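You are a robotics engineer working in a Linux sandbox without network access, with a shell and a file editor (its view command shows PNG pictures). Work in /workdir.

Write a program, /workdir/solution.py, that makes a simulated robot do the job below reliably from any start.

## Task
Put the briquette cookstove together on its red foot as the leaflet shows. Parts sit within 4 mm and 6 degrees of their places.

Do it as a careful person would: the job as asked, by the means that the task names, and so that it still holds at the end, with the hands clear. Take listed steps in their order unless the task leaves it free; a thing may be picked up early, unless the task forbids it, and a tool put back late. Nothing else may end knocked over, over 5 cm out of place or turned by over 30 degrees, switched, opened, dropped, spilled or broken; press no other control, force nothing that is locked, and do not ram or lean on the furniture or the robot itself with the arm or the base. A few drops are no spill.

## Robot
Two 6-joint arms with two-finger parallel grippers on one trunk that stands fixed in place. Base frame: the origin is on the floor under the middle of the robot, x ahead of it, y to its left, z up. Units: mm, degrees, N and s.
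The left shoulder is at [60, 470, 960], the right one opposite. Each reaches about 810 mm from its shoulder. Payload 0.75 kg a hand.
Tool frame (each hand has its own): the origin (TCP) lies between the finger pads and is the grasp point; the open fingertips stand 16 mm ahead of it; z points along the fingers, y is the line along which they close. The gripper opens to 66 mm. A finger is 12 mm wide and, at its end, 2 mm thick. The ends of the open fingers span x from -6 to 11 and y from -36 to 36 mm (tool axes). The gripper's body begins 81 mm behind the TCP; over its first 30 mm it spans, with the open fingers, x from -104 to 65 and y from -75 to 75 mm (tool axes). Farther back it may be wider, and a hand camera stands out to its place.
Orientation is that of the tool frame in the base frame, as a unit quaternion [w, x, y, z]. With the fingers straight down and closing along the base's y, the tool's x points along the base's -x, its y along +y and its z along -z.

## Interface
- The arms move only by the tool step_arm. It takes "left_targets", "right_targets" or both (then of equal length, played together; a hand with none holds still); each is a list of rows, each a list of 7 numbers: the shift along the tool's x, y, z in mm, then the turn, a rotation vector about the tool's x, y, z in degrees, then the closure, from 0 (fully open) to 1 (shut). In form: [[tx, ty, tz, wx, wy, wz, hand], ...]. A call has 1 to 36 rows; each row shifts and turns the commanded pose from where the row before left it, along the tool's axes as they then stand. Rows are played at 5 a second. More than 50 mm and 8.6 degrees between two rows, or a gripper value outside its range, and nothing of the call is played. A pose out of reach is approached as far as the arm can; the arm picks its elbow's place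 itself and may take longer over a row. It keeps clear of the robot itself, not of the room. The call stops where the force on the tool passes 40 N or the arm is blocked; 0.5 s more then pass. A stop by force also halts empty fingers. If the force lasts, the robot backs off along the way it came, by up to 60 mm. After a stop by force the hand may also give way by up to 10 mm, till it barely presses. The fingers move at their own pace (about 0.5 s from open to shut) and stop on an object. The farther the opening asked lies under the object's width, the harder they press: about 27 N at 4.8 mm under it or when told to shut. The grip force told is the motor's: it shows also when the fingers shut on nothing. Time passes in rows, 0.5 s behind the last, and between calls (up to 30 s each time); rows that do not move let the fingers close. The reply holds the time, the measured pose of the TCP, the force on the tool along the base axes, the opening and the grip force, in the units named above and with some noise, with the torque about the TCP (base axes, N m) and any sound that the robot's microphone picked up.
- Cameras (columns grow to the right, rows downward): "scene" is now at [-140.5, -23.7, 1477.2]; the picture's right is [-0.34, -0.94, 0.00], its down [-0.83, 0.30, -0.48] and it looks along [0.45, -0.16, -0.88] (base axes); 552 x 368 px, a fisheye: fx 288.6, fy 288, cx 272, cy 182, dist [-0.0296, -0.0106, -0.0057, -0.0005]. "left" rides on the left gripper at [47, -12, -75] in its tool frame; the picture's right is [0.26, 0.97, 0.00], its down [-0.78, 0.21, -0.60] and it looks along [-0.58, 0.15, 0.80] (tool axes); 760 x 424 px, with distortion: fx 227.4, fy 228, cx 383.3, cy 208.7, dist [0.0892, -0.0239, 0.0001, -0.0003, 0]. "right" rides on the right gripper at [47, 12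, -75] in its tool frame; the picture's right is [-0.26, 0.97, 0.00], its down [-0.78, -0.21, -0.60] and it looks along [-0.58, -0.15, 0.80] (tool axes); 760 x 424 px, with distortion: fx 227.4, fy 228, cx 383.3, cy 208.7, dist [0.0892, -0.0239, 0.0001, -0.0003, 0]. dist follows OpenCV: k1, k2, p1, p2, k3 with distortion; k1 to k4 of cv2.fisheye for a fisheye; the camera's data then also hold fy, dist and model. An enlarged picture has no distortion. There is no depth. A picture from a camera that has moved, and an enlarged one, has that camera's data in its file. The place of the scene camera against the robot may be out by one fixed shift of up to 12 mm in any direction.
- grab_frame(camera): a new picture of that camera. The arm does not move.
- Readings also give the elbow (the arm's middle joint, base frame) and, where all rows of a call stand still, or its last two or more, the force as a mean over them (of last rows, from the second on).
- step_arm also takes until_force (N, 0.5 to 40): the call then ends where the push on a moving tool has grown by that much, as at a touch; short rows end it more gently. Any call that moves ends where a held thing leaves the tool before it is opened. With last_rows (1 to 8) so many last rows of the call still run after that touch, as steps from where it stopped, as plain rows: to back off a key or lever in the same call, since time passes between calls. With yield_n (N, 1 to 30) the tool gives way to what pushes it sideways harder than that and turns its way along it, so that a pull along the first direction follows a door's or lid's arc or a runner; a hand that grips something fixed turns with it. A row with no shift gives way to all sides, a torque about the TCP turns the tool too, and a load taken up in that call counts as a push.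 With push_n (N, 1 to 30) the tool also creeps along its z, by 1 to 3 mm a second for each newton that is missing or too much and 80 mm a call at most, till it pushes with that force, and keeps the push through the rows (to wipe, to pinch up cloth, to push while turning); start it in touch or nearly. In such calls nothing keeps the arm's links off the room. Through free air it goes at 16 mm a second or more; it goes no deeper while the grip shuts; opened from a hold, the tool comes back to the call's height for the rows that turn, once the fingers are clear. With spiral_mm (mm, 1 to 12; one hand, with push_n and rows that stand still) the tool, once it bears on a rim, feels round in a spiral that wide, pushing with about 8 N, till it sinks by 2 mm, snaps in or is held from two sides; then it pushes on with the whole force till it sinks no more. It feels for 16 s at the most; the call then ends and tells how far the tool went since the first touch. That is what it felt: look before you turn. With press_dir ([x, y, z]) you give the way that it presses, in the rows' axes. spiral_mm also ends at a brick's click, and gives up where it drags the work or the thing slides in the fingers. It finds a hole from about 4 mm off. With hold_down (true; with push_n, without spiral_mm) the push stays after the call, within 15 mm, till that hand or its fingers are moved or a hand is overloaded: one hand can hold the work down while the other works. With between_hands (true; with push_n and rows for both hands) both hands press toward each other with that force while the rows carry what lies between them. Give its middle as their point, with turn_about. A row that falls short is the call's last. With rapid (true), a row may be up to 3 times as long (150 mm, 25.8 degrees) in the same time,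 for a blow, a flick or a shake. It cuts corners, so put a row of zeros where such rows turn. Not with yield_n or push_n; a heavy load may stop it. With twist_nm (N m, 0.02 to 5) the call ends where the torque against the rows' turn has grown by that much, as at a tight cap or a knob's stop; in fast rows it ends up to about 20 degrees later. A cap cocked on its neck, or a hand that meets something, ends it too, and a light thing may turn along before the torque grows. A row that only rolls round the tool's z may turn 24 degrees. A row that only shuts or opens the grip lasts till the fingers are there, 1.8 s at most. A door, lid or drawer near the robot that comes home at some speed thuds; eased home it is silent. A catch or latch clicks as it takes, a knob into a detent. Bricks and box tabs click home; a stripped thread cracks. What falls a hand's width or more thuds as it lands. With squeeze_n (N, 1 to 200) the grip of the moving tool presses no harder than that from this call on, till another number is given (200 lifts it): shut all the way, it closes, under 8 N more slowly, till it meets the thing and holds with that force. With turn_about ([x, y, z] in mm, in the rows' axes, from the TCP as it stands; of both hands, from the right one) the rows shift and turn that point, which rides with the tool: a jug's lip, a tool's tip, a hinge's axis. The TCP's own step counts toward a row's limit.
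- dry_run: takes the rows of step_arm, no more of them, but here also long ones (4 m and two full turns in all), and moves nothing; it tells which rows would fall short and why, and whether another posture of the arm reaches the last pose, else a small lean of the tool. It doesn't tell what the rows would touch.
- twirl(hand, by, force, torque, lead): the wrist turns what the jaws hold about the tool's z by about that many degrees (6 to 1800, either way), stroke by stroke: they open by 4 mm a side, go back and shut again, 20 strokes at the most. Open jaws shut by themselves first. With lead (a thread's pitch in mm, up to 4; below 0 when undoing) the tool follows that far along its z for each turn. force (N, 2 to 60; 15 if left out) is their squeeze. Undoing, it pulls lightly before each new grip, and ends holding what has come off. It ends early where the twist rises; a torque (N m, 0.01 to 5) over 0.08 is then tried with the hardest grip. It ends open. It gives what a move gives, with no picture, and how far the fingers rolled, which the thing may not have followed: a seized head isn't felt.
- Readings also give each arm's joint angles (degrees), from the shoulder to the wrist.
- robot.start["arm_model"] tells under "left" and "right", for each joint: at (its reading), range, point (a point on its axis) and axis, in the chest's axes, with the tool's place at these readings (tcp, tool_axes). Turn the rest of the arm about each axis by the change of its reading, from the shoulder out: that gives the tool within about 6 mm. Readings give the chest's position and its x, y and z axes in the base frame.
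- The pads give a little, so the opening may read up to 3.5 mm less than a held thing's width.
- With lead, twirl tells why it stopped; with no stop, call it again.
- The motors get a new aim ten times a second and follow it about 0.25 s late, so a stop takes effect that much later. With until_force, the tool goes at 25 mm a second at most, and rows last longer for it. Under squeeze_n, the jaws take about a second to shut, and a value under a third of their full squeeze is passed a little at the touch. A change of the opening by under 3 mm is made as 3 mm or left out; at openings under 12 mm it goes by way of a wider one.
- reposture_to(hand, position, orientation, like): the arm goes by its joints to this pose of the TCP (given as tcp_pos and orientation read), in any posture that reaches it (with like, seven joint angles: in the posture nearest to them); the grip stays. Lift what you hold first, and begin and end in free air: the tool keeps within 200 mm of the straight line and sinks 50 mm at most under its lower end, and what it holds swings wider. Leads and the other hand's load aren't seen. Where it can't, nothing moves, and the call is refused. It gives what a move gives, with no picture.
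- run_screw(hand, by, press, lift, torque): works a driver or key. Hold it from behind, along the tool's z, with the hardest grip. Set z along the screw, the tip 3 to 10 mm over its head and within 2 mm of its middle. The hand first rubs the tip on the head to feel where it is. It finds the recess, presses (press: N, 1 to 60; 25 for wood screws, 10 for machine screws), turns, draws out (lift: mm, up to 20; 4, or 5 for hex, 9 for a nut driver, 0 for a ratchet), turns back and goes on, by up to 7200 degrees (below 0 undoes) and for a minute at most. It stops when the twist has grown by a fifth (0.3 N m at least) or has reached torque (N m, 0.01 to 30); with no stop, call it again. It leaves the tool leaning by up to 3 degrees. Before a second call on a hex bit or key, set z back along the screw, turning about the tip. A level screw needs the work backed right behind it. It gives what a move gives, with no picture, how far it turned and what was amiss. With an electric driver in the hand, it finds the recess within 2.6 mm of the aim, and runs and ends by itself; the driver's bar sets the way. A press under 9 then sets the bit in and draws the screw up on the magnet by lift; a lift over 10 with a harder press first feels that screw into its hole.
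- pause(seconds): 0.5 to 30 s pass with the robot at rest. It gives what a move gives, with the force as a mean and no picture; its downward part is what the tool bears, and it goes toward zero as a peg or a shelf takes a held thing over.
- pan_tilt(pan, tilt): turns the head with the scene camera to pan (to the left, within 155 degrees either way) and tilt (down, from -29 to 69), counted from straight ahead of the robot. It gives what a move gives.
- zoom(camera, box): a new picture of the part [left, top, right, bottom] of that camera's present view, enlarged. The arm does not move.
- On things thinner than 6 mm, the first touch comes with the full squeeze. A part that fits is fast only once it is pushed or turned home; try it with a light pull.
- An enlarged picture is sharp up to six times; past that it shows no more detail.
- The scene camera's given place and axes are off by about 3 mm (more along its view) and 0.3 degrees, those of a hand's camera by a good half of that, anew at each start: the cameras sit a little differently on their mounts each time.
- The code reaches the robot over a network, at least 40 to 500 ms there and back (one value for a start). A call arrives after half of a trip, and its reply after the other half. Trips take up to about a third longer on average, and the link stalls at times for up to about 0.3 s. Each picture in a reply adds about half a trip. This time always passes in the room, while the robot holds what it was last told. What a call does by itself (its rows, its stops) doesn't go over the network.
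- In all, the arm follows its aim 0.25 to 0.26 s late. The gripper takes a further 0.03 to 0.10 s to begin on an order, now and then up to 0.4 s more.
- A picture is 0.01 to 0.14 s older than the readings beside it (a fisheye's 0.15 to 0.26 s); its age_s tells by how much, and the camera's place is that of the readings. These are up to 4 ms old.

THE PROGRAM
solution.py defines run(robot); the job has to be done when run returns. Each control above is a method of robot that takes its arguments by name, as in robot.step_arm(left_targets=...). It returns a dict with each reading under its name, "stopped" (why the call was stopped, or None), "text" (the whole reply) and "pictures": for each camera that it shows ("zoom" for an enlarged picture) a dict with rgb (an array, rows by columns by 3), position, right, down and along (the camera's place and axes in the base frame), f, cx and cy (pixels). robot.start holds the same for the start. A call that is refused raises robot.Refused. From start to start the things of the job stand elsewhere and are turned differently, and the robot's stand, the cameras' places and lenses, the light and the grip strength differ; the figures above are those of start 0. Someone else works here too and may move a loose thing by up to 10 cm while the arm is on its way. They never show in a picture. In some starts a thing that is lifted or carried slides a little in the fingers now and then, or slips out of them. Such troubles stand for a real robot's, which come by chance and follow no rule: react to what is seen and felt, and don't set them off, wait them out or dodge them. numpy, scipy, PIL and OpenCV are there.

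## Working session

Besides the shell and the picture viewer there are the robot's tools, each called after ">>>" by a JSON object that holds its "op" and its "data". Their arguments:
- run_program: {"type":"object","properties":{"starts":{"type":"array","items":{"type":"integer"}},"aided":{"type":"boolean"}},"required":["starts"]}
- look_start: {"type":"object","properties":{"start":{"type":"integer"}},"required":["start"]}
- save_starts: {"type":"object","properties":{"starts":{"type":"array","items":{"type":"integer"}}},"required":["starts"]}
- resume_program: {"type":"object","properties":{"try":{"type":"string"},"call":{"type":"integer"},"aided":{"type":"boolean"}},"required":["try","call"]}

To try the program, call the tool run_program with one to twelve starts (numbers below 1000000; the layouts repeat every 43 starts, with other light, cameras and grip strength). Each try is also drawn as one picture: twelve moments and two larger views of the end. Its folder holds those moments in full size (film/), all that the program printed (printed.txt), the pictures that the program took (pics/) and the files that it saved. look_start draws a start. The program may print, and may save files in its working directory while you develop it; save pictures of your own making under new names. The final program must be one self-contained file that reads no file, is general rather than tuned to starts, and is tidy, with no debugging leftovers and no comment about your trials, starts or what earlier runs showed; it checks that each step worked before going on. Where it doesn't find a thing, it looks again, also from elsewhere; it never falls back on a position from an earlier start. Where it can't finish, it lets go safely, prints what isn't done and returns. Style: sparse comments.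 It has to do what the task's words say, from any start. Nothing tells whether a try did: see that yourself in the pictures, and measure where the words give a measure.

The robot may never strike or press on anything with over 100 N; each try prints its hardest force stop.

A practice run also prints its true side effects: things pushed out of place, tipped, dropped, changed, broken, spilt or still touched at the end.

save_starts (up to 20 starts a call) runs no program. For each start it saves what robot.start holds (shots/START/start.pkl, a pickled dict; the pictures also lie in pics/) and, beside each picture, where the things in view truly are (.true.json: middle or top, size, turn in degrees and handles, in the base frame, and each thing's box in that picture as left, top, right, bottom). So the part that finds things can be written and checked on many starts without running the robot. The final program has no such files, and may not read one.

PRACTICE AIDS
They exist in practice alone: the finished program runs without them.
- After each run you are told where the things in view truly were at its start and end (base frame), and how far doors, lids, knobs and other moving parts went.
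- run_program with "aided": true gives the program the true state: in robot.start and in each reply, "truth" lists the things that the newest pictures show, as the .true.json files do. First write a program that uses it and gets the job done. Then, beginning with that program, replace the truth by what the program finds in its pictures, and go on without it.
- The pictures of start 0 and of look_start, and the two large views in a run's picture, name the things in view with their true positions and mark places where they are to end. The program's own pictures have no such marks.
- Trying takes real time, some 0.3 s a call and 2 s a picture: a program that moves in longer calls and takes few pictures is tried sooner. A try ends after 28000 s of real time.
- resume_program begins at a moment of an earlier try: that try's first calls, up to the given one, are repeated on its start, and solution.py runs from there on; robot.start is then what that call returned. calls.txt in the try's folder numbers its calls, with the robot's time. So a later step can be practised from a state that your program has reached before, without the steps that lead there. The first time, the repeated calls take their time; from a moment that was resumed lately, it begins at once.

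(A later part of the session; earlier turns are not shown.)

```bash
cd /workdir && sed -n 1,330p src/g_job.py
```

```text
# ---------------------------------------------------------------- handling the parts

# A grip: how far off the part's axis, the width gripped, the opening to come with, the heights that the pads span,
# the headings worth trying, and how much less it is liked than the part's best.
Grip = namedtuple('Grip', 'radius width opening top low headings dislike')
GRIPS = dict(
    cup=[Grip(0, 58, 66, 22, 7, [0], 0), Grip(27.6, 2.8, 22, 22, 7, [0], 2)],
    pillar=[Grip(0, 12, 32, 51, 30, [0], 0)],
    grate=[Grip(42.2, 8.3, 26, 17, 7.5, range(0, 120, 15), 0)],
    liner=[Grip(33, 8, 24, 72, 52, [0], 0), Grip(33, 8, 25, 72, 61, [0], 3)],
    jacket=[Grip(48.5, 3, 20, 100, 77, [0], 0), Grip(48.5, 3, 20, 100, 85, [0], 2)],
    ring=[Grip(0, 44, 62, 31, 18, (0, 60), 0), Grip(20, 4, 18, 31, 17, (75, 90, 105), 3)],
    rest=[Grip(0, 6, 24, 39.7, 24, [0], 0), Grip(0, 42, 58, 39.7, 28, [90], 1)])
SOCKET_GRIP = Grip(0, 22, 44, 32, 18, range(0, 360, 15), 0)
# Of each part: how far above its seat it meets the rim, how far above it is carried in, and the turn that leaves it the same.
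Kind = namedtuple('Kind', 'entry carry period')
KINDS = dict(cup=Kind(3.6, 35, 15), pillar=Kind(17.3, 48, 15), grate=Kind(12, 42, 120), liner=Kind(13.6, 44, 15),
             jacket=Kind(13.3, 92, 15), ring=Kind(7.6, 38, 120), rest=Kind(13, 38, 180))
Plan = namedtuple('Plan', 'cost arm part grip G')


def grip_pose(grip, heading, side, tilt):
    T = tool(polar(grip.radius, heading + 90 * side, (grip.top + grip.low) / 2), heading, tilt)
    ahead = ((grip.top - grip.low) / 2 - 5 * np.sin(np.radians(tilt))) / np.cos(np.radians(tilt))
    return T @ pose(p=(-1.7, 0, ahead - 16))


def upright(T):
    return flat(*T[:3, 3], yaw_of(T))


def ghost(part, T):
    return Node(part.name, T, None, part.shape)


class Fitter(Bench):
    # ------------------------------------------------------------ choosing grips

    def turns(self, arm, part, G, W, lift):
        """The part's alike turns at W, from the easiest on the arm."""
        turns = [flat(0, 0, 0, a) for a in range(0, 360, KINDS[part.name].period)]
        return sorted(((max(arm.strain(shifted(W @ S @ G, UP * z)) for z in (0, lift)), S) for S in turns), key=lambda t: t[0])

    def crowding(self, arm, poses, opening, obstacles):
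        """A cost for how near the hand comes to things, infinite if it touches them."""
        bodies = [body for T in poses for body in arm.bodies(T, opening)]
        gap, height = clearance(bodies, obstacles + [self.leaflet], False), clearance(bodies, [])
        return max(8 - gap, 0) / 3 if min(gap, height) > 0 else np.inf

    def best_turn(self, arm, grip, G, W, turns, others):
        best = (np.inf, None)
        for strain, S in turns:
            if strain >= best[0]:
                break
            cost = strain + self.crowding(arm, [shifted(W @ S @ G, UP * z) for z in (0, 14, 28)], grip.opening, others)
            best = (cost, S) if cost < best[0] else best
        return best

    def turn_held(self, arm, seat, carry):
        G = inv(arm.held.T)
        return self.best_turn(arm, arm.grip, G, seat, self.turns(arm, arm.held, G, seat, carry), self.apart_from(arm.held))

    def plan(self, parts, seat, carry):
        """The arm, the part and the hand's pose on it that best suit both where the part stands and the seat."""
        options = []
        for arm, part in product(self.arms, parts):
            ends = (part.world(), 55), (seat, carry)
            if max(norm((W[:3, 3] - arm.shoulder)[:2]) for W, _ in ends) > 790:
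                continue
            for grip in GRIPS[part.name]:
                for heading, side, tilt in product(grip.headings, (1, -1) if grip.radius else (1,), range(0, 55, 9)):
                    G = grip_pose(grip, heading, side, tilt)
                    if clearance(arm.bodies_at(arm.q, Node('hand', G), grip.opening)[:3], [ghost(part, np.eye(4))], False) > 0:
                        turns = [self.turns(arm, part, G, *end) for end in ends]
                        cost = grip.dislike + (tilt / (20 if grip.radius else 35)) ** 2
                        options.append((cost + turns[0][0][0] + turns[1][0][0], Plan(cost, arm, part, grip, G), turns))
        best = Plan(np.inf, None, None, None, None)
        for least, (cost, arm, part, grip, G), turns in sorted(options, key=lambda o: o[0]):
            if least >= best.cost:
                break
            here, S = self.best_turn(arm, grip, G, part.world(), turns[0], [p for p in self.parts if p is not part])
            if cost + here < best.cost:
                cost += here + self.best_turn(arm, grip, G, seat, turns[1], self.apart_from(part))[0]
                best = Plan(cost, arm, part, grip, S @ G) if cost < best.cost else best
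        return best

    # ------------------------------------------------------------ taking hold and letting go

    def take_hold(self, arm, part, grip, G):
        """Brings the open fingers round the part, looking at it on the way, and shuts them."""
        base = part.parent if part.parent and part.parent.name in RACKS else part
        over = part.shape.height - grip.low + 10
        arm.asked = OPEN
        if base.parent is None:
            self.belief.stir(base, 3, 1)
        self.travel(arm, shifted(part.world() @ G, UP * (over + 22)))
        self.look([arm.camera], [part], self.extent(self.group(base), 25))
        arm.grip, arm.asked = grip, grip.opening
        arm.descend(shifted(part.world() @ G, UP * over), 2.5, stride=16)
        self.look([arm.camera], [part], self.extent(self.group(base), 15))
        arm.descend(part.world() @ G, 1.5)
        note('at grip', arm.miss(part.world() @ G))
        arm.fingers(0)
        if not arm.is_gripping():
            raise Trouble('the fingers did not close on the %s' % part.name)

    def pick(self, plan):
        _, arm, part, grip, G = plan
        note('plan', arm.name, part.name, plan.cost, 'width', grip.width, 'low', grip.low, 'tilt', 180 - lean_of(G))
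        self.take_hold(arm, part, grip, G)
        slid = unscrew(inv(part.world() @ G) @ arm.hand.T) * (1, 0, 1, 0, 1, 0)
        if part.parent and part.parent.name in RACKS:
            self.belief.stir(part.parent, 2, 1.5)
        arm.held, arm.taken = part, inv(G @ screw(slid))
        self.belief.reset(part, arm.taken, arm.hand)
        self.belief.loosen(part, (1.5, 1, 1.5, 2.5, 2.5, 2), arm.hand.T)
        arm.lift(42)
        self.look([arm.camera], [part], self.extent([part], 15))
        note('held', unscrew(part.T @ G), arm.opening)

    def let_go(self, arm):
        """Opens the fingers without a jerk and draws them up clear."""
        arm.relax()
        arm.fingers(arm.grip.opening)
        rise, arm.grip, arm.held = arm.grip.top - arm.grip.low + 28, None, None
        arm.lift(rise)

    def press_home(self, arm, aim, height, patience, play=0):
        """Lowers the held part in short steps till it is down or goes no further; where it sticks, it is led about by play."""
        arm.free_lag, stalls = arm.lag, 0
        while height() > 0.8 and stalls < patience():
            before = height()
            arm.ease(aim(max(before - 3.5, -1.5)), arm.held.T[:3, 3])
            if play and stalls and height() > max(before - 0.6, 2.5):
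                arm.wiggle(play)
                note('   wiggled')
            stalls = stalls + 1 if before - height() < 0.6 else 0
            note('   down', arm.miss(aim(0), arm.held.T[:3, 3]), arm.force)

    # ------------------------------------------------------------ putting a part on its seat

    def insert(self, arm, support, offset):
        """Lines the held part up over its seat, seen from two sides, and lowers it in."""
        part, kind, seat = arm.held, KINDS[arm.held.name], upright(support.world() @ offset)
        point = part.T[:3, 3]

        def aim(height):
            return shifted(upright(support.world() @ offset), UP * height) @ inv(part.T)

        def error():
            return arm.miss(aim(0), part.T[:3, 3])

        def watch():
            self.belief.loosen(part, (0.3, 0.1, 0.3, 0.4, 0.4, 0.3), arm.hand.T)
            self.look(cameras, [part, support], np.vstack([self.extent([part], 12), apply(seat, base * 1.3) - UP * 10]))
            note('align', error())

        base = part.shape.points[part.shape.points[:, 2] < 30]
        self.travel(arm, aim(kind.carry))
        ghosts = arm.bodies(aim(kind.entry + 6)) + arm.bodies()
        cameras = [arm.camera, self.watch(self.other(arm), apply(shifted(seat, UP * kind.entry), base), ghosts,
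                                          apply(aim(kind.entry), arm.mount[:3, 3]))]
        watch()
        arm.descend(aim(kind.carry - 10), 3, point)
        for _ in range(4):
            arm.descend(aim(kind.entry + 11), 2, point)
            watch()
            arm.descend(aim(kind.entry + 3.5), 1.1, point, 4)
            watch()
            if norm(error()[:2]) > 1.4:
                arm.descend(aim(kind.entry + 3), 1.1, point, 4)
            self.press_home(arm, aim, lambda: error()[2], lambda: 2 if error()[2] > kind.entry - 2 else 4, 3)
            self.belief.loosen(part, (1.5, 0.3, 1.5, 2, 2.5, 1.5), arm.hand.T)
            self.belief.loosen(support, (0.3, 0.3, 0, 0, 0, 0.7))
            watch()
            if error()[2] < max(kind.entry - 5, 2):
                return cameras
            arm.relax()
            arm.straight(aim(kind.entry + 18))
        raise Trouble('the %s does not go into its place' % part.name)

    def check_seat(self, part, support, offset, cameras):
        """Looks whether the part has settled on its seat."""
        period, where = KINDS[part.name].period, inv(support.world()) @ part.world()
        views = [self.snap(camera, self.extent([part], 25)) for camera in cameras]

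        def attempt(T, spread):
            self.belief.reset(part, T, support, spread)
            return self.fit(views, [part])

        def best_from(T):
            snug = attempt(offset @ flat(0, 0, 0, yaw_of(inv(offset) @ T)), (0.7, 0.7, 0.5, 1, 1, 3))
            free = attempt(T, (1.2, 1.2, 2, 2, 2, 3))
            return free if free.merit > snug.merit + 0.08 else snug

        state, fit = self.belief.state(), best_from(where)
        if period == 120:
            self.belief.restore(fit.after)
            where = self.best_twist(views, [part], self.solids(), np.arange(-15, 16, 1.5))
            self.belief.restore(state)
            fit = best_from(where)
        if fit.missed:
            self.lose(part)
            raise Trouble('the %s is not seen on its seat' % part.name)
        fit.adopt()
        off = inv(offset) @ part.T
        note('released', part.name, unscrew(off), fit.merit)
        if norm(off[:3, 3]) > 3 or max(lean_of(off), 1.2 * abs(wrap(yaw_of(off), period)) if period > 15 else 0) > 4:
            raise Trouble('the %s does not sit right' % part.name)

    def place(self, arm, support, offsets):
        """Puts the held part on one of these seats, the first if it can. Returns the seat, or None if none is within reach."""
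        part, options = arm.held, [(np.inf, None)]
        for rank, offset in enumerate(offsets):
            cost, turn = self.turn_held(arm, upright(support.world() @ offset), KINDS[part.name].carry)
            if turn is not None:
                options.append((cost + 5 * rank, offset @ turn))
        seat = min(options, key=lambda o: o[0])[1]
        if seat is not None:
            cameras = self.insert(arm, support, seat)
            self.belief.attach(part, support)
            self.let_go(arm)
            self.check_seat(part, support, seat, cameras)
        return seat

    # ------------------------------------------------------------ putting a part aside

    def free_spots(self, part, avoid=()):
        """Bare places on the table within easy reach of the nearest arm, from the best."""
        shoulder = min((arm.shoulder for arm in self.arms), key=lambda s: norm(s - part.world()[:3, 3]))
        others, spots = self.apart_from(part), []
        for x, y in product(np.arange(self.map.edge + 75, 720, 30), range(-630, 631, 30)):
            T, reach = flat(x, y, TABLE), norm(shoulder[:2] - (x, y))
            if 300 < reach < 640 and self.map.is_bare((x, y), part.shape.radius):
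                gap = min(clearance([ghost(part, T)], others, False), clearance([ghost(part, T)], avoid, False) - 30)
                if gap > 15:
                    spots.append((max(reach - 520, 0) / 50 - gap / 20 + norm(T[:3, 3] - part.world()[:3, 3]) / 300, T))
        return [T for _, T in sorted(spots, key=lambda s: s[0])]

    def put_down(self, arm, spots=None):
        part = arm.held
        for name, (content, z) in RACKS.items():
            if content == part.name:
                rack = self.things[name]
                slots = [flat(0, k * RACK_PITCH, z) for k in (-1, 0, 1)]
                slots = [T for T in slots if all(norm(p.T[:3, 3] - T[:3, 3]) > 15 for p in self.parts if p.parent is rack)]
                if self.place(arm, rack, slots) is not None:
                    return
        for spot in spots or self.free_spots(part):
            turn = self.turn_held(arm, shifted(spot, UP * 6), 24)[1]
            if turn is not None:
                break
        else:
            raise Trouble('there is no room to put the %s down' % part.name)

        def aim(height):
            return shifted(spot @ turn, UP * height) @ inv(part.T)

        self.travel(arm, aim(30))
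        self.belief.loosen(part, (0.5, 0.1, 0.5, 0.5, 1, 0.5), arm.hand.T)
        with suppress(Trouble):
            self.look([arm.camera], [part], self.extent([part], 60))
        arm.descend(aim(6), 3, part.T[:3, 3])
        self.press_home(arm, lambda h: aim(h - 1.5), lambda: arm.miss(aim(-1.5), part.T[:3, 3])[2], lambda: 2)
        self.belief.reset(part, flat(*part.world()[:2, 3], TABLE, yaw_of(part.world())), None, (3, 3, 0, 0, 0, 3))
        self.let_go(arm)
        self.look([arm.camera], [part], self.extent([part], 25))

    def put_aside(self, part, avoid=()):
        for spot in self.free_spots(part, avoid)[:30:3]:
            plan = self.plan([part], spot, 30)
            if plan.arm:
                self.pick(plan)
                return self.put_down(plan.arm, [spot] + self.free_spots(part, avoid))
        raise Trouble('no grip on the %s serves' % part.name)


# ---------------------------------------------------------------- the job

# In the leaflet's order: what each part rests on, and how far from its axis and how high.
SEATS = dict(cup=('foot', 0, 14), pillar=('foot', SOCKET_RADIUS, 14.7), grate=('foot', 0, 66.7), liner=('grate', 0, 4.4),
             jacket=('grate', 0, 4.7), ring=('jacket', 0, 92.4), rest=('ring', SLOT_RADIUS, 13))
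GYRATION = 53.0


def towed(T, socket, site, length):
    """The foot's pose after it is pulled that far towards the site by one socket, behind which it swings in."""
    for _ in range(int(np.ceil(length / 10))):
        way, lever = 10 * unit(np.r_[site - T[:2, 3], 0]), T[:3, :3] @ socket
        T = flat(*(T[:3, 3] + way), yaw_of(T) + np.degrees(np.cross(lever, way)[2] / GYRATION ** 2))
    return T


class Job(Fitter):
    def __init__(self, robot):
        super().__init__(robot)
        self.foot, self.seated = self.things['foot'], {}
        self.site, self.inspected, self.tries = None, False, Counter()

    def serving(self, rack):
        return min(self.arms, key=lambda arm: norm(arm.shoulder - self.things[rack].T[:3, 3]))

    # ------------------------------------------------------------ the foot has to stand where both arms can work

    def sweep(self, site):
        here = self.foot.T[:2, 3]
        return [ghost(self.foot, flat(*p, TABLE)) for p in np.linspace(here, site, int(norm(site - here) / 40) + 2)[1:]]

    def in_the_way(self, site):
        sweep = self.sweep(site)
        return [p for p in self.loose() if p is not self.foot and clearance(self.group(p), sweep, False) < (12 if p.name in RACKS else 22)]

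    def choose_site(self):
        def awkwardness(site):
            reaches = [norm(self.serving(rack).shoulder[:2] - site) for rack in RACKS]
            return (np.maximum(np.subtract(reaches, (605, 575)) / 25, 0) ** 2).sum()

        here = self.foot.T[:2, 3]
        sites = [np.array(p) for p in product(np.arange(self.map.edge + 85, 600, 10), range(-200, 200, 10))]
        best = (awkwardness(here) - 2, here)
        for cost, site in sorted(((awkwardness(s) + norm(s - here) / 150, s) for s in sites), key=lambda c: c[0]):
            if cost >= best[0]:
                break
            blocking = self.in_the_way(site)
            if cost + len(blocking) < best[0] and not any(p.name in RACKS for p in blocking):
                best = (cost + len(blocking), site)
        return best[1]
```

```bash
cd /workdir && sed -n '331,$p' src/g_job.py; cat dev/hook.py dev/load.py dev/ed.py dev/ls.py
```

```text
    def plan_tow(self, site):
        """The arm, the socket and the hand's pose on the foot for a pull towards the site."""
        grip, others, options = SOCKET_GRIP, self.apart_from(self.foot), []
        length, way = min(norm(site - self.foot.T[:2, 3]), 70), unit(site - self.foot.T[:2, 3])
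        for a in THIRDS:
            socket = polar(SOCKET_RADIUS, a)
            path = [towed(self.foot.T, socket, site, length * k / 2) for k in range(3)]
            swing = abs(wrap(yaw_of(path[-1]) - yaw_of(path[0]))) / 25 + 3 * (apply(path[0], socket)[:2] @ way < path[0][:2, 3] @ way)
            for arm, heading, tilt in product(self.arms, grip.headings, range(0, 46, 9)):
                G = shifted(grip_pose(grip, heading, 1, tilt), socket)
                strain = max(arm.strain(shifted(T @ G, UP * z)) for T in path for z in (0, 45))
                options.append((strain + swing + ((tilt - 20) / 25) ** 2 - 1.5 * abs((path[1] @ G)[:2, 1] @ way), arm, socket, G, path))
        best = (np.inf,)
        for cost, arm, socket, G, path in sorted(options, key=lambda o: o[0]):
            if cost >= best[0]:
                break
            if clearance(arm.bodies_at(arm.q, Node('hand', self.foot.T @ G), grip.opening)[:3], self.group(self.foot), False) > 0:
                cost += self.crowding(arm, [T @ G for T in path], grip.opening, others)
                best = (cost, arm, socket, G) if cost < best[0] else best
        if best[0] == np.inf:
            raise Trouble('no hand gets hold of the foot')
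        note('tow', best[0], best[1].name, best[2], 'tilt', 180 - lean_of(best[3]))
        return best[1:]

    def tow(self, site):
        """Slides the foot towards the site for as long as one grip serves."""
        foot = self.foot
        arm, socket, G = self.plan_tow(site)
        self.take_hold(arm, foot, SOCKET_GRIP, G)
        arm.free_lag = arm.lag
        for _ in range(30):
            goal = towed(foot.T, socket, site, 10)
            others = [p for p in self.obstacles(arm) if not p.rides_on(foot)]
            if norm(site - foot.T[:2, 3]) < 8 or arm.strain(goal @ G) > 6 or self.room(arm, arm.reach(goal @ G), others) < 0:
                break
            inside = apply(inv(arm.hand.T) @ foot.T, socket + 25 * UP)
            arm.straight(goal @ G, 6)
            moved = apply(arm.hand.T, inside) - apply(foot.T, socket + 25 * UP)
            share = np.clip(moved[:2] @ unit(site - foot.T[:2, 3]) / 10, 0, 2)
            T = flat(0, 0, 0, yaw_of(foot.T) + share * wrap(yaw_of(goal) - yaw_of(foot.T)))
            foot.T = shifted(T, apply(foot.T, socket) + moved * (1, 1, 0) - apply(T, socket))
            self.belief.loosen(foot, (1.5, 1.5, 0, 0, 0, 3), foot.T @ pose(p=socket))
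            self.look([arm.camera, self.scene], [foot], self.extent([foot], 15))
            off = apply(inv(foot.T @ G) @ arm.hand.T, (0, 0, 8)) - (0, 0, 8)
            note('   towed', foot.T[:2, 3], yaw_of(foot.T), off, arm.opening, arm.force, arm.lag)
            if norm(off) > 8 or not arm.is_gripping():
                break
        self.let_go(arm)
        self.belief.loosen(foot, (2, 2, 0, 0, 0, 2))
        self.look([arm.camera, self.scene], [foot], self.extent([foot], 15))

    def set_foot(self):
        site = self.choose_site()
        note('site', site, 'from', self.foot.T[:2, 3], 'edge', self.map.edge)
        for _ in range(10):
            if norm(site - self.foot.T[:2, 3]) < 14:
                self.site = site
                return
            for part in self.in_the_way(site):
                if part.name in RACKS:
                    raise Trouble('the %s is in the way of the foot' % part.name)
                self.put_aside(part, self.sweep(site))
            self.review()
            self.tow(site)
        raise Trouble('the foot does not come within reach')

    # ------------------------------------------------------------ the steps of the leaflet

    def free_seats(self, name):
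        """The places still to be filled, as poses on their support, from the farthest."""
        on, radius, height = SEATS[name]
        turn = flat(0, 0, 0, yaw_of(self.foot.T) - yaw_of(self.things[on].world()) if name == 'ring' else 0)
        seats = [turn @ pose(rot_z(a), polar(radius, a, height)) for a in (THIRDS if radius else (0,))]
        taken = [T[:3, 3] for part, T in self.seated.items() if part.name == name]
        shoulder = self.serving('block' if name == 'pillar' else 'holder').shoulder
        return sorted((T for T in seats if all(norm(T[:3, 3] - p) > 20 for p in taken)),
                      key=lambda T: -norm((self.things[on].world() @ T)[:3, 3] - shoulder))

    def choose_part(self, name):
        """Strays go first. A seat that no grip on a racked part serves is filled from a neighbouring seat."""
        support, spare = self.things[SEATS[name][0]], [part for part in self.stock[name] if part not in self.seated]
        spare = [part for part in spare if not part.parent or part.parent.name not in RACKS] or spare
        options = []
        for rank, offset in enumerate(self.free_seats(name)):
            for extra, parts in ((0, spare), (12, [part for part in self.stock[name] if part in self.seated])):
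                if all(cost > extra + 5 * rank for cost, _ in options):
                    plan = self.plan(parts, upright(support.world() @ offset), KINDS[name].carry)
                    options.append((plan.cost + extra + 5 * rank, plan))
        plan = min(options, key=lambda o: o[0])[1]
        return plan if plan.arm else plan._replace(part=spare[0])

    def fit_part(self, name):
        support = self.things[SEATS[name][0]]
        if not any(arm.held for arm in self.arms):
            self.review()
            plan = self.choose_part(name)
            if plan.arm is None:
                return self.put_aside(plan.part, [self.foot])
            self.seated.pop(plan.part, None)
            self.pick(plan)
        arm = next(arm for arm in self.arms if arm.held)
        part, seat = arm.held, self.place(arm, support, self.free_seats(name))
        if seat is None:
            return self.put_down(arm)
        self.seated[part] = seat

    def recover(self):
        """Frees a hand that holds nothing loose, notes a part that has left the hand, and looks the table over."""
        for arm in self.arms:
            if arm.grip:
                arm.relax()
                if arm.held and not arm.is_gripping():
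                    self.belief.attach(arm.held, None)
                    self.lose(arm.held)
                    arm.held = None
                if arm.held:
                    if self.room(arm, arm.q, self.obstacles(arm)) < 5:
                        arm.lift(KINDS[arm.held.name].carry)
                    self.look([arm.camera], [arm.held], self.extent([arm.held], 25))
                else:
                    self.let_go(arm)
        self.survey()

    def inspect(self):
        """Looks the finished stove over from both sides: later steps may have shifted the ring or a rest."""
        ring = self.things['ring']
        target = apply(ring.world(), ring.shape.points[ring.shape.points[:, 2] > 20])
        self.park(self.right)
        cameras = [self.watch(self.left, target, self.right.bodies(), self.right.shoulder)]
        cameras.append(self.watch(self.right, target, self.left.bodies(), cameras[0].world()[:3, 3]))
        for part in [ring, *self.stock['rest']]:
            offset = self.seated.pop(part)
            self.check_seat(part, part.parent, offset, cameras)
            self.seated[part] = offset
        self.inspected = True

    def steps_left(self):
        strayed = self.site is None or norm(self.site - self.foot.T[:2, 3]) > 30
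        steps = ['foot'] * bool(strayed and self.tries['foot'] < 5) + [name for name in SEATS if self.free_seats(name)]
        return steps + ['check'] * bool(steps or not self.inspected)

    def work(self):
        """Takes the steps in their order, recovering from what goes wrong, till one has failed too often."""
        trouble = None
        while self.steps_left():
            step = 'search'
            try:
                if trouble or self.missing:
                    self.recover()
                trouble, step = None, self.steps_left()[0]
                for arm in self.arms:
                    if arm.held and arm.held.name != step:
                        self.put_down(arm)
                {'foot': self.set_foot, 'check': self.inspect}.get(step, lambda: self.fit_part(step))()
            except (Trouble, self.robot.Refused) as error:
                note('TROUBLE', error)
                trouble = error
            self.tries[step] += 1
            if self.tries[step] > 12:
                raise trouble or Trouble('no grip on the %s serves' % step)

    def withdraw(self):
        """Leaves both hands empty and clear of everything."""
        for arm in self.arms:
            for _ in range(3):
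                with suppress(Trouble, self.robot.Refused):
                    if arm.held and arm.is_gripping():
                        self.put_down(arm)
                    if arm.grip:
                        self.let_go(arm)
                    self.park(arm)


def run(robot):
    job = Job(robot)
    try:
        job.work()
    except (Trouble, robot.Refused) as error:
        print('Stopped, as %s. Not done: %s.' % (error, ', '.join(job.steps_left())))
    job.withdraw()


# ---- development hooks
import time, pickle, traceback
from PIL import Image
np.set_printoptions(suppress=True, linewidth=200, precision=1)
LOG = dict(n=0, calls=0, clock=0, t0=time.time())
def note(*a):
    with open('log.txt', 'a') as f:
        print('%3d %4.0f' % (LOG['calls'], LOG['clock']), *[round(float(x), 2) if isinstance(x, (float, np.floating)) else x for x in a], file=f)
def _draw(view, traces):
    im = np.ascontiguousarray((255 * (view.pic['rgb'] / 255.) ** .7).astype(np.uint8))
    for t in traces:
        if t.view is not view: continue
        t.support(.9)
        for p, o, s, ol in zip(t.uv, t.offset, t.strength, t.outline):
            good = abs(o) < max(1.2, .9 * t.scale) and s > .15
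            c = ((0, 255, 0) if ol else (0, 200, 255)) if good else ((255, 0, 0) if ol else (255, 0, 255))
            cv2.circle(im, tuple(np.round(p * 16).astype(int)), 14, c, -1, cv2.LINE_AA, 4)
    return im[::-1, ::-1] if view.size[0] == 760 else im
_fit = Bench.fit
def _logged_fit(self, views, focus, *a, **k):
    before = [[inv(v.camera.world()) @ b.world() for v in views] for b in focus]
    doubt = [round(float(self.doubt(focus[0], v.camera)), 1) for v in views]
    t0 = time.process_time()
    f = _fit(self, views, focus, *a, **k)
    keep = self.belief.state(); self.belief.restore(f.after)
    LOG['n'] += 1; LOG['views'] = views
    ims = [_draw(v, f.traces) for v in views]; H = max(i.shape[0] for i in ims)
    Image.fromarray(np.hstack([np.pad(i, ((0, H - i.shape[0]), (0, 0), (0, 0))) for i in ims])).save('look%03d.jpg' % LOG['n'], quality=88)
    txt = ''
    for b, T0 in zip(focus, before):
        for v, T in zip(views, T0):
            g, n = np.sum([(0, 0)] + [t.support(.9) for t in f.traces if t.body is b and t.view is v], 0); s = g / max(n, 1); d = unscrew(inv(T) @ inv(v.camera.world()) @ b.world())
            txt += '|%s %.2f/%d d%.1f,%.1f' % (v.camera.name[0], s, n, norm(d[:3]), norm(d[3:]))
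    note('   look%03d' % LOG['n'], '+'.join(b.name for b in focus), doubt, txt, 'all %.2f' % f.support()[0])
    self.belief.restore(keep)
    return f
Bench.fit = _logged_fit
_play = Arm.play
PLAYS = []
def _logged_play(self, way, *a, **k):
    q0, h0, lag = self.q.copy(), self.heading.copy(), self.lag.copy()
    out = _play(self, way, *a, **k)
    PLAYS.append((self.name, LOG['calls'], q0, h0, lag, way[-1], self.heading.copy(), self.q.copy(), True, self.force))
    return out
Arm.play = _logged_play
class _Robot:
    def __init__(s, r): s._r = r; s.start = r.start; s.Refused = r.Refused
    def __getattr__(s, k):
        def call(**kw):
            out = getattr(s._r, k)(**kw); LOG['calls'] += 1; LOG['clock'] = out.get('clock', LOG['clock'])
            if out.get('stopped'): note('STOPPED', out['stopped'])
            extra = [l for l in out.get('text', '').split('\n') if l.split(':')[0] not in out and k == 'step_arm']
            if extra and extra != LOG.get('extra'): note('TEXT', extra)
            if k == 'step_arm': LOG['extra'] = extra
            return out
        return call
_init = Bench.__init__
def _keep(self, robot):
    LOG['job'] = self; _init(self, robot)
Bench.__init__ = _keep
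import io, os, gzip
class _Pick(pickle.Pickler):
    def persistent_id(s, o):
        if isinstance(o, _Robot): return ('robot',)
        if isinstance(o, type) and globals().get(o.__name__) is o and o.__module__ == Node.__module__: return ('class', o.__name__)
        if isinstance(o, Grip): return ('grip', tuple(o))
View.__getstate__ = lambda s: dict(pic=s.pic, camera=s.camera)
View.__setstate__ = lambda s, d: s.__init__(d['pic'], d['camera'])
def snapshot(tag, **objects):
    try:
        with gzip.open('snap%04d_%s.pkl' % (LOG['calls'], tag), 'wb', 1) as f: _Pick(f).dump(dict(job=LOG['job'], **objects))
    except Exception as e: note('no snapshot', repr(e))
def restore(path, robot=None):
    class U(pickle.Unpickler):
        def persistent_load(s, p): return robot if p[0] == 'robot' else globals()[p[1]] if p[0] == 'class' else Grip(*p[1])
    return U(gzip.open(path)).load()
_note = note
def note(*a):
    _note(*a)
    if a[0] == 'TROUBLE': snapshot('trouble', views=LOG.get('views'))
    if a[0] == 'released': snapshot('released', views=LOG.get('views'))
_run = run
def run(robot):
    try:
        _run(_Robot(robot))
    except Exception:
        note(traceback.format_exc()); print('EXC', traceback.format_exc().strip().split('\n')[-1])
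    job = LOG['job']; pickle.dump(PLAYS, open('plays.pkl', 'wb'))
    for a in job.arms: note(a.name, a.error, unscrew(inv(a.mount) @ a.camera.T), a.lag)
    for p in job.parts: note(p.name, unscrew(p.world()))
    note('real', time.time() - LOG['t0'], 'cpu', time.process_time())
import os, glob, sys
os.makedirs('/tmp/w', exist_ok=True); os.chdir('/tmp/w')
__name__ = '<run_path>'
for f in sorted(glob.glob('/workdir/src/[a-y]_*.py')) + ['/workdir/dev/hook.py']:
    exec(compile(open(f).read(), f, 'exec'))
def fresh(path):
    """A snapshot, with the present shapes."""
    s = restore(path); job = s['job']; LOG['job'] = job
    for n in job.belief.items:
        if isinstance(n, Node) and n.name in SHAPES and n.shape: n.shape = SHAPES[n.name]
    job.shapes = SHAPES
    return s
SHAPES = make_shapes()
def sheet(ims, path='/workdir/pics/a.png', W=1520):
    rows, cur = [], []
    for i in ims:
        if cur and sum(c.shape[1] for c in cur) + i.shape[1] > W: rows.append(cur); cur = []
        cur.append(i)
    rows.append(cur); out = []
    for r in rows:
        H = max(i.shape[0] for i in r); a = np.hstack([np.pad(i, ((0, H - i.shape[0]), (0, 0), (0, 0))) for i in r]); out.append(np.pad(a, ((0, 0), (0, max(W - a.shape[1], 0)), (0, 0))))
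    Image.fromarray(np.vstack(out)).save(path)
import json
def pictures(run, upto, count):
    """The last pictures of a run, as the program got them."""
    files = sorted(glob.glob('/workdir/runs/%s/pics/*.png' % run), key=lambda f: int(os.path.basename(f).split('_')[0]))
    files = [f for f in files if int(os.path.basename(f).split('_')[0]) <= upto][-count:]
    return [dict(json.load(open(f[:-3] + 'json')), rgb=np.array(Image.open(f).convert('RGB')), file=f) for f in files]
def sub(path, old, new):
    s = open(path).read()
    assert s.count(old) == 1, (path, old, s.count(old))
    open(path, 'w').write(s.replace(old, new))
def between(path, start, end, new):
    s = open(path).read()
    i = s.index(start); j = s.index(end, i) if end else len(s)
    open(path, 'w').write(s[:i] + new + s[j:])
A, B, C, D, E, F, G = ('/workdir/src/' + n + '.py' for n in 'a_geom b_shapes c_vision d_table e_arm f_bench g_job'.split())
import sys,numpy as np,cv2,os
from PIL import Image
run=sys.argv[1]; S=float(os.environ.get('S',.66))
ims=[np.array(Image.open(f'/workdir/runs/{run}/look{int(n):03d}.jpg' if n.isdigit() else f'/workdir/runs/{run}/{n}').convert('RGB')) for n in sys.argv[2:]]
W=max(1520,max(i.shape[1] for i in ims)); rows=[]; cur=[]
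for i in ims:
    if sum(c.shape[1] for c in cur)+i.shape[1]>W: rows.append(cur); cur=[]
    cur.append(i)
rows.append(cur); out=[]
for r in rows:
    H=max(i.shape[0] for i in r); a=np.hstack([np.pad(i,((0,H-i.shape[0]),(0,0),(0,0))) for i in r]); out.append(np.pad(a,((0,0),(0,W-a.shape[1]),(0,0))))
Image.fromarray(cv2.resize(np.vstack(out),None,fx=S,fy=S,interpolation=cv2.INTER_AREA)).save('/workdir/pics/a.png')
```

```bash
cd /workdir; ls runs | tr '\n' ' '; echo; grep -n "TROUBLE\|STOPPED\|released\|held\|plan" runs/019_start3/log.txt | head -40
```

```text
003_start4 004_start4 005_start4 006_start4 007_start10 008_start12 008_start4 008_start8 009_start0 009_start5 010_start1 010_start10 011_start1 011_start28 012_start0 012_start1 012_start18 012_start4 013_start18 014_start18 015_start18 016_start0 016_start11 016_start13 016_start14 016_start15 016_start16 016_start2 016_start3 016_start5 016_start6 016_start7 016_start9 017_start7 018_start7 019_start1 019_start10 019_start12 019_start13 019_start17 019_start18 019_start19 019_start2 019_start3 019_start4 019_start8 019_start9 020_start3 021_start0 021_start1 021_start17 021_start2 021_start3 021_start4 021_start5 021_start6 
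57:111  100 plan right cup 2.26 width 58 low 7 tilt 9.0
63:123  126 held [0.6 0.2 0.  0.3 0.  0. ] 56.0
77:149  157 released cup [ 0.7  0.5  0.2 -0.1  0.   0.1] 0.97
78:152  157 plan left pillar 1.12 width 12 low 30 tilt 27.0
83:166  184 held [ 0.6  0.4  1.5  0.1 -1.2 -0.1] 10.6
101:204  239 released pillar [-0.  -0.   0.1  0.1 -0.3  0.2] 0.97
102:207  239 plan left pillar 0.46 width 12 low 30 tilt 9.0
107:222  263 held [-1.   0.  -0.5  0.1 -1.3 -0. ] 10.9
124:252  304 released pillar [-0.2 -0.3 -0.  -0.4  0.2  0.4] 0.96
125:255  304 plan left pillar 0.02 width 12 low 30 tilt 0.0
130:268  326 held [-1.1 -0.6  0.3 -0.1  1.4 -0. ] 6.7
137:295  362 STOPPED stopped in row 1 (left hand): the force on the tool passed its limit at 40 N (the readings are from after the stop); the commanded pose is now the measured one
138:295  362 TROUBLE the left arm was stopped in row 1 (left hand): the force on the tool passed its limit at 40 N (the readings are from after the stop); the commanded pose is now the measured one
```

```bash
cd /workdir && grep -h " held " runs/019_start*/log.txt runs/016_start*/log.txt -B6 | grep "held\|plan" | awk '{$1="";$2=""; print}' | paste - - | grep pillar | head -70
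```

```text
  plan left pillar 0.89 width 12 low 30 tilt 27.0	  held [-0.6 -1.2 -1.2 -0.4 -0.6 0.2] 10.8
  plan left pillar 0.68 width 12 low 30 tilt 18.0	  held [-1. -0.7 0.3 0.7 0.3 -0.1] 10.8
  plan left pillar 0.04 width 12 low 30 tilt 0.0	  held [-0.4 -0.7 1.8 1. 0.8 -0. ] 10.7
  held [ 0.3 0.2 -1.2 1.6 -1.1 -0.7] 1.6	  plan left pillar 0.87 width 12 low 30 tilt 27.0
  held [-0.6 -0.8 -0.6 0.2 -0.5 0.1] 10.9	  plan left pillar 0.5 width 12 low 30 tilt 18.0
  held [-0.9 -0.8 -0.2 -0.1 -0. 0.1] 10.9	  plan left pillar 0.01 width 12 low 30 tilt 0.0
  held [-0.8 -0.1 -0.5 0.3 0.5 -0. ] 57.0	  plan left pillar 0.9 width 12 low 30 tilt 27.0
  held [-0.6 0.7 -0.5 -0.6 -1.6 0.1] 10.7	  plan left pillar 0.22 width 12 low 30 tilt 9.0
  held [ 0.5 0.3 -1.6 -0.5 -1. 0.1] 10.8	  plan left pillar 0.04 width 12 low 30 tilt 0.0
  plan left pillar 1.11 width 12 low 30 tilt 27.0	  held [ 0.3 0.5 -0.2 -0.8 -0.7 0.2] 10.6
  plan left pillar 0.58 width 12 low 30 tilt 18.0	  held [-1. -0.4 -1.7 0.3 -0.5 -0. ] 10.6
  plan left pillar 0.2 width 12 low 30 tilt 0.0	  held [ 2.2 -0.4 0.3 0. 2.7 -0.1] 6.7
  plan left pillar 0.89 width 12 low 30 tilt 27.0	  held [ 0.2 -0.5 0.8 -0.5 0.4 0.2] 10.8
  plan left pillar 0.27 width 12 low 30 tilt 9.0	  held [ 0.8 -0.2 -1.1 0.5 0.3 -0.1] 10.8
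  plan left pillar 0.03 width 12 low 30 tilt 0.0	  held [ 0.2 0. -0.8 0.7 0.6 0. ] 10.8
  held [ 0.2 -0.8 2.3 -0.3 0.3 0. ] 55.2	  plan left pillar 1.48 width 12 low 30 tilt 36.0
  held [ 0.5 0.1 -1.7 -0.7 -2.3 0.3] 10.7	  plan left pillar 0.4 width 12 low 30 tilt 18.0
  held [-1.3 -0. -0.8 -0.2 -0.8 0.1] 10.7	  plan left pillar 0.08 width 12 low 30 tilt 9.0
  held [ 0.8 -0.1 -0.9 0.2 0.8 -0. ] 55.4	  plan left pillar 1.07 width 12 low 30 tilt 27.0
  held [-0.4 0.3 -1.6 0.4 1.6 -0.2] 10.5	  plan left pillar 0.41 width 12 low 30 tilt 9.0
  held [-0.1 0.3 -0.9 0.2 0.7 -0. ] 10.5	  plan left pillar 0.2 width 12 low 30 tilt 0.0
  held [ 0. 0.1 -0.7 0.1 0.4 0. ] 57.0	  plan left pillar 1.05 width 12 low 30 tilt 27.0
  held [ 0.2 -0.7 1.6 -0.1 -0.6 0.1] 10.6	  plan left pillar 0.27 width 12 low 30 tilt 9.0
  held [-0.6 -0.3 -0.5 1.2 0.3 -0.1] 10.6	  plan left pillar 0.34 width 12 low 30 tilt 9.0
  plan left pillar 1.12 width 12 low 30 tilt 27.0	  held [ 0.6 0.4 1.5 0.1 -1.2 -0.1] 10.6
  plan left pillar 0.46 width 12 low 30 tilt 9.0	  held [-1. 0. -0.5 0.1 -1.3 -0. ] 10.9
  plan left pillar 0.02 width 12 low 30 tilt 0.0	  held [-1.1 -0.6 0.3 -0.1 1.4 -0. ] 6.7
  held [ 0.7 -0.1 0.6 0.2 0.1 -0. ] 55.5	  plan left pillar 0.89 width 12 low 30 tilt 27.0
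  held [-1.5 -0.1 -0.9 -0.5 -1.3 0.2] 10.8	  plan left pillar 0.91 width 12 low 30 tilt 27.0
  held [-1.2 -0. -0.9 -0. -1.6 0. ] 10.8	  plan left pillar 0.07 width 12 low 30 tilt 0.0
  held [ 0.5 -0.6 1.6 0.4 0.9 0. ] 55.6	  plan right pillar 0.82 width 12 low 30 tilt 27.0
  held [-0.8 -0.2 -0.4 0.1 -0.3 -0. ] 10.9	  plan left pillar 0.45 width 12 low 30 tilt 18.0
  held [ 0.5 -0.7 0.5 -0.4 -0.1 0.1] 10.9	  plan left pillar 0.02 width 12 low 30 tilt 0.0
  held [-0.4 0.6 -0.6 0.3 -0.4 0.2] 55.2	  plan right pillar 0.29 width 12 low 30 tilt 18.0
  held [ 0.5 0.4 1.3 0.7 0.2 -0.2] 10.5	  plan left pillar 0.33 width 12 low 30 tilt 9.0
  held [-1.1 0.2 -1.2 -0.2 -0.8 0. ] 10.8	  plan left pillar 0.03 width 12 low 30 tilt 0.0
  plan left pillar 0.94 width 12 low 30 tilt 27.0	  held [-0. 0.3 0.9 -0.4 -1.3 0.1] 10.7
  plan left pillar 0.29 width 12 low 30 tilt 9.0	  held [-0.9 0.1 3.2 -0. -0.7 0. ] 10.7
  plan left pillar 0.04 width 12 low 30 tilt 0.0	  held [-0.9 -0.1 -1.5 -0.7 0.2 -0. ] 10.8
  plan left pillar 0.94 width 12 low 30 tilt 27.0	  held [-0.7 0.2 -0.9 -0.1 -0.6 -0. ] 10.7
  plan left pillar 0.87 width 12 low 30 tilt 18.0	  held [-0.6 0.2 -0.5 0.4 -0.8 -0.1] 10.6
  plan left pillar 0.02 width 12 low 30 tilt 0.0	  held [-0.8 0.1 -1.8 0.6 -0.4 0. ] 10.7
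  held [ 0.4 0.2 -0.4 -1.8 0.2 0.4] 57.1	  plan left pillar 0.94 width 12 low 30 tilt 27.0
  held [-1. 0.3 -1.2 -0.1 -0.2 -0. ] 10.6	  plan left pillar 0.61 width 12 low 30 tilt 18.0
  held [-0.3 -0.1 0.9 -0.2 1.1 0. ] 10.6	  plan left pillar 0.01 width 12 low 30 tilt 0.0
  held [ 0.4 -0.2 -1.2 -0.1 -0.7 -0. ] 56.2	  plan left pillar 0.59 width 12 low 30 tilt 18.0
  held [ 0.7 -0.2 -0.5 0.6 -0.9 -0.1] 10.6	  plan left pillar 0.13 width 12 low 30 tilt 0.0
  held [-0.2 -0.1 -0.5 -0.2 -0.4 -0. ] 10.6	  plan left pillar 0.13 width 12 low 30 tilt 0.0
  plan left pillar 1.9 width 12 low 30 tilt 36.0	  held [ 0.1 0.1 -0.9 -0.4 -0.3 0.1] 10.5
  plan left pillar 0.52 width 12 low 30 tilt 18.0	  held [-1.1 0.3 0.1 -0.1 -0.6 0. ] 10.5
  plan left pillar 0.26 width 12 low 30 tilt 9.0	  held [-0.1 0.2 0.3 -0.3 -0.5 0. ] 10.5
  held [-0.9 0.2 0.1 -0.2 0.4 0. ] 55.9	  plan left pillar 1.34 width 12 low 30 tilt 27.0
  held [-1.6 0.1 -0.6 -0.5 -1.2 0.2] 10.8	  plan left pillar 0.79 width 12 low 30 tilt 18.0
  held [-1.2 -0. -1.3 -0.4 -1.1 0.1] 10.8	  plan left pillar 0.09 width 12 low 30 tilt 9.0
  held [-0.5 -0.2 -0.3 -0.3 0.8 0. ] 56.4	  plan left pillar 0.95 width 12 low 30 tilt 27.0
  held [-0.4 0.2 -0.3 0.2 -1.6 -0.1] 10.6	  plan left pillar 1.01 width 12 low 30 tilt 27.0
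  held [-0.4 0.3 -0.6 -0.4 -0.7 0.1] 10.6	  plan left pillar 0.02 width 12 low 30 tilt 0.0
  held [-0.2 0.1 -0.9 0.2 -0.7 -0.1] 56.7	  plan left pillar 0.67 width 12 low 30 tilt 18.0
  held [-0.9 -0. 0. 0.1 0.9 -0. ] 10.7	  plan left pillar 0.53 width 12 low 30 tilt 18.0
  held [ 0.3 -0.3 0.6 0.2 0.9 -0. ] 10.7	  plan left pillar 0.03 width 12 low 30 tilt 0.0
```

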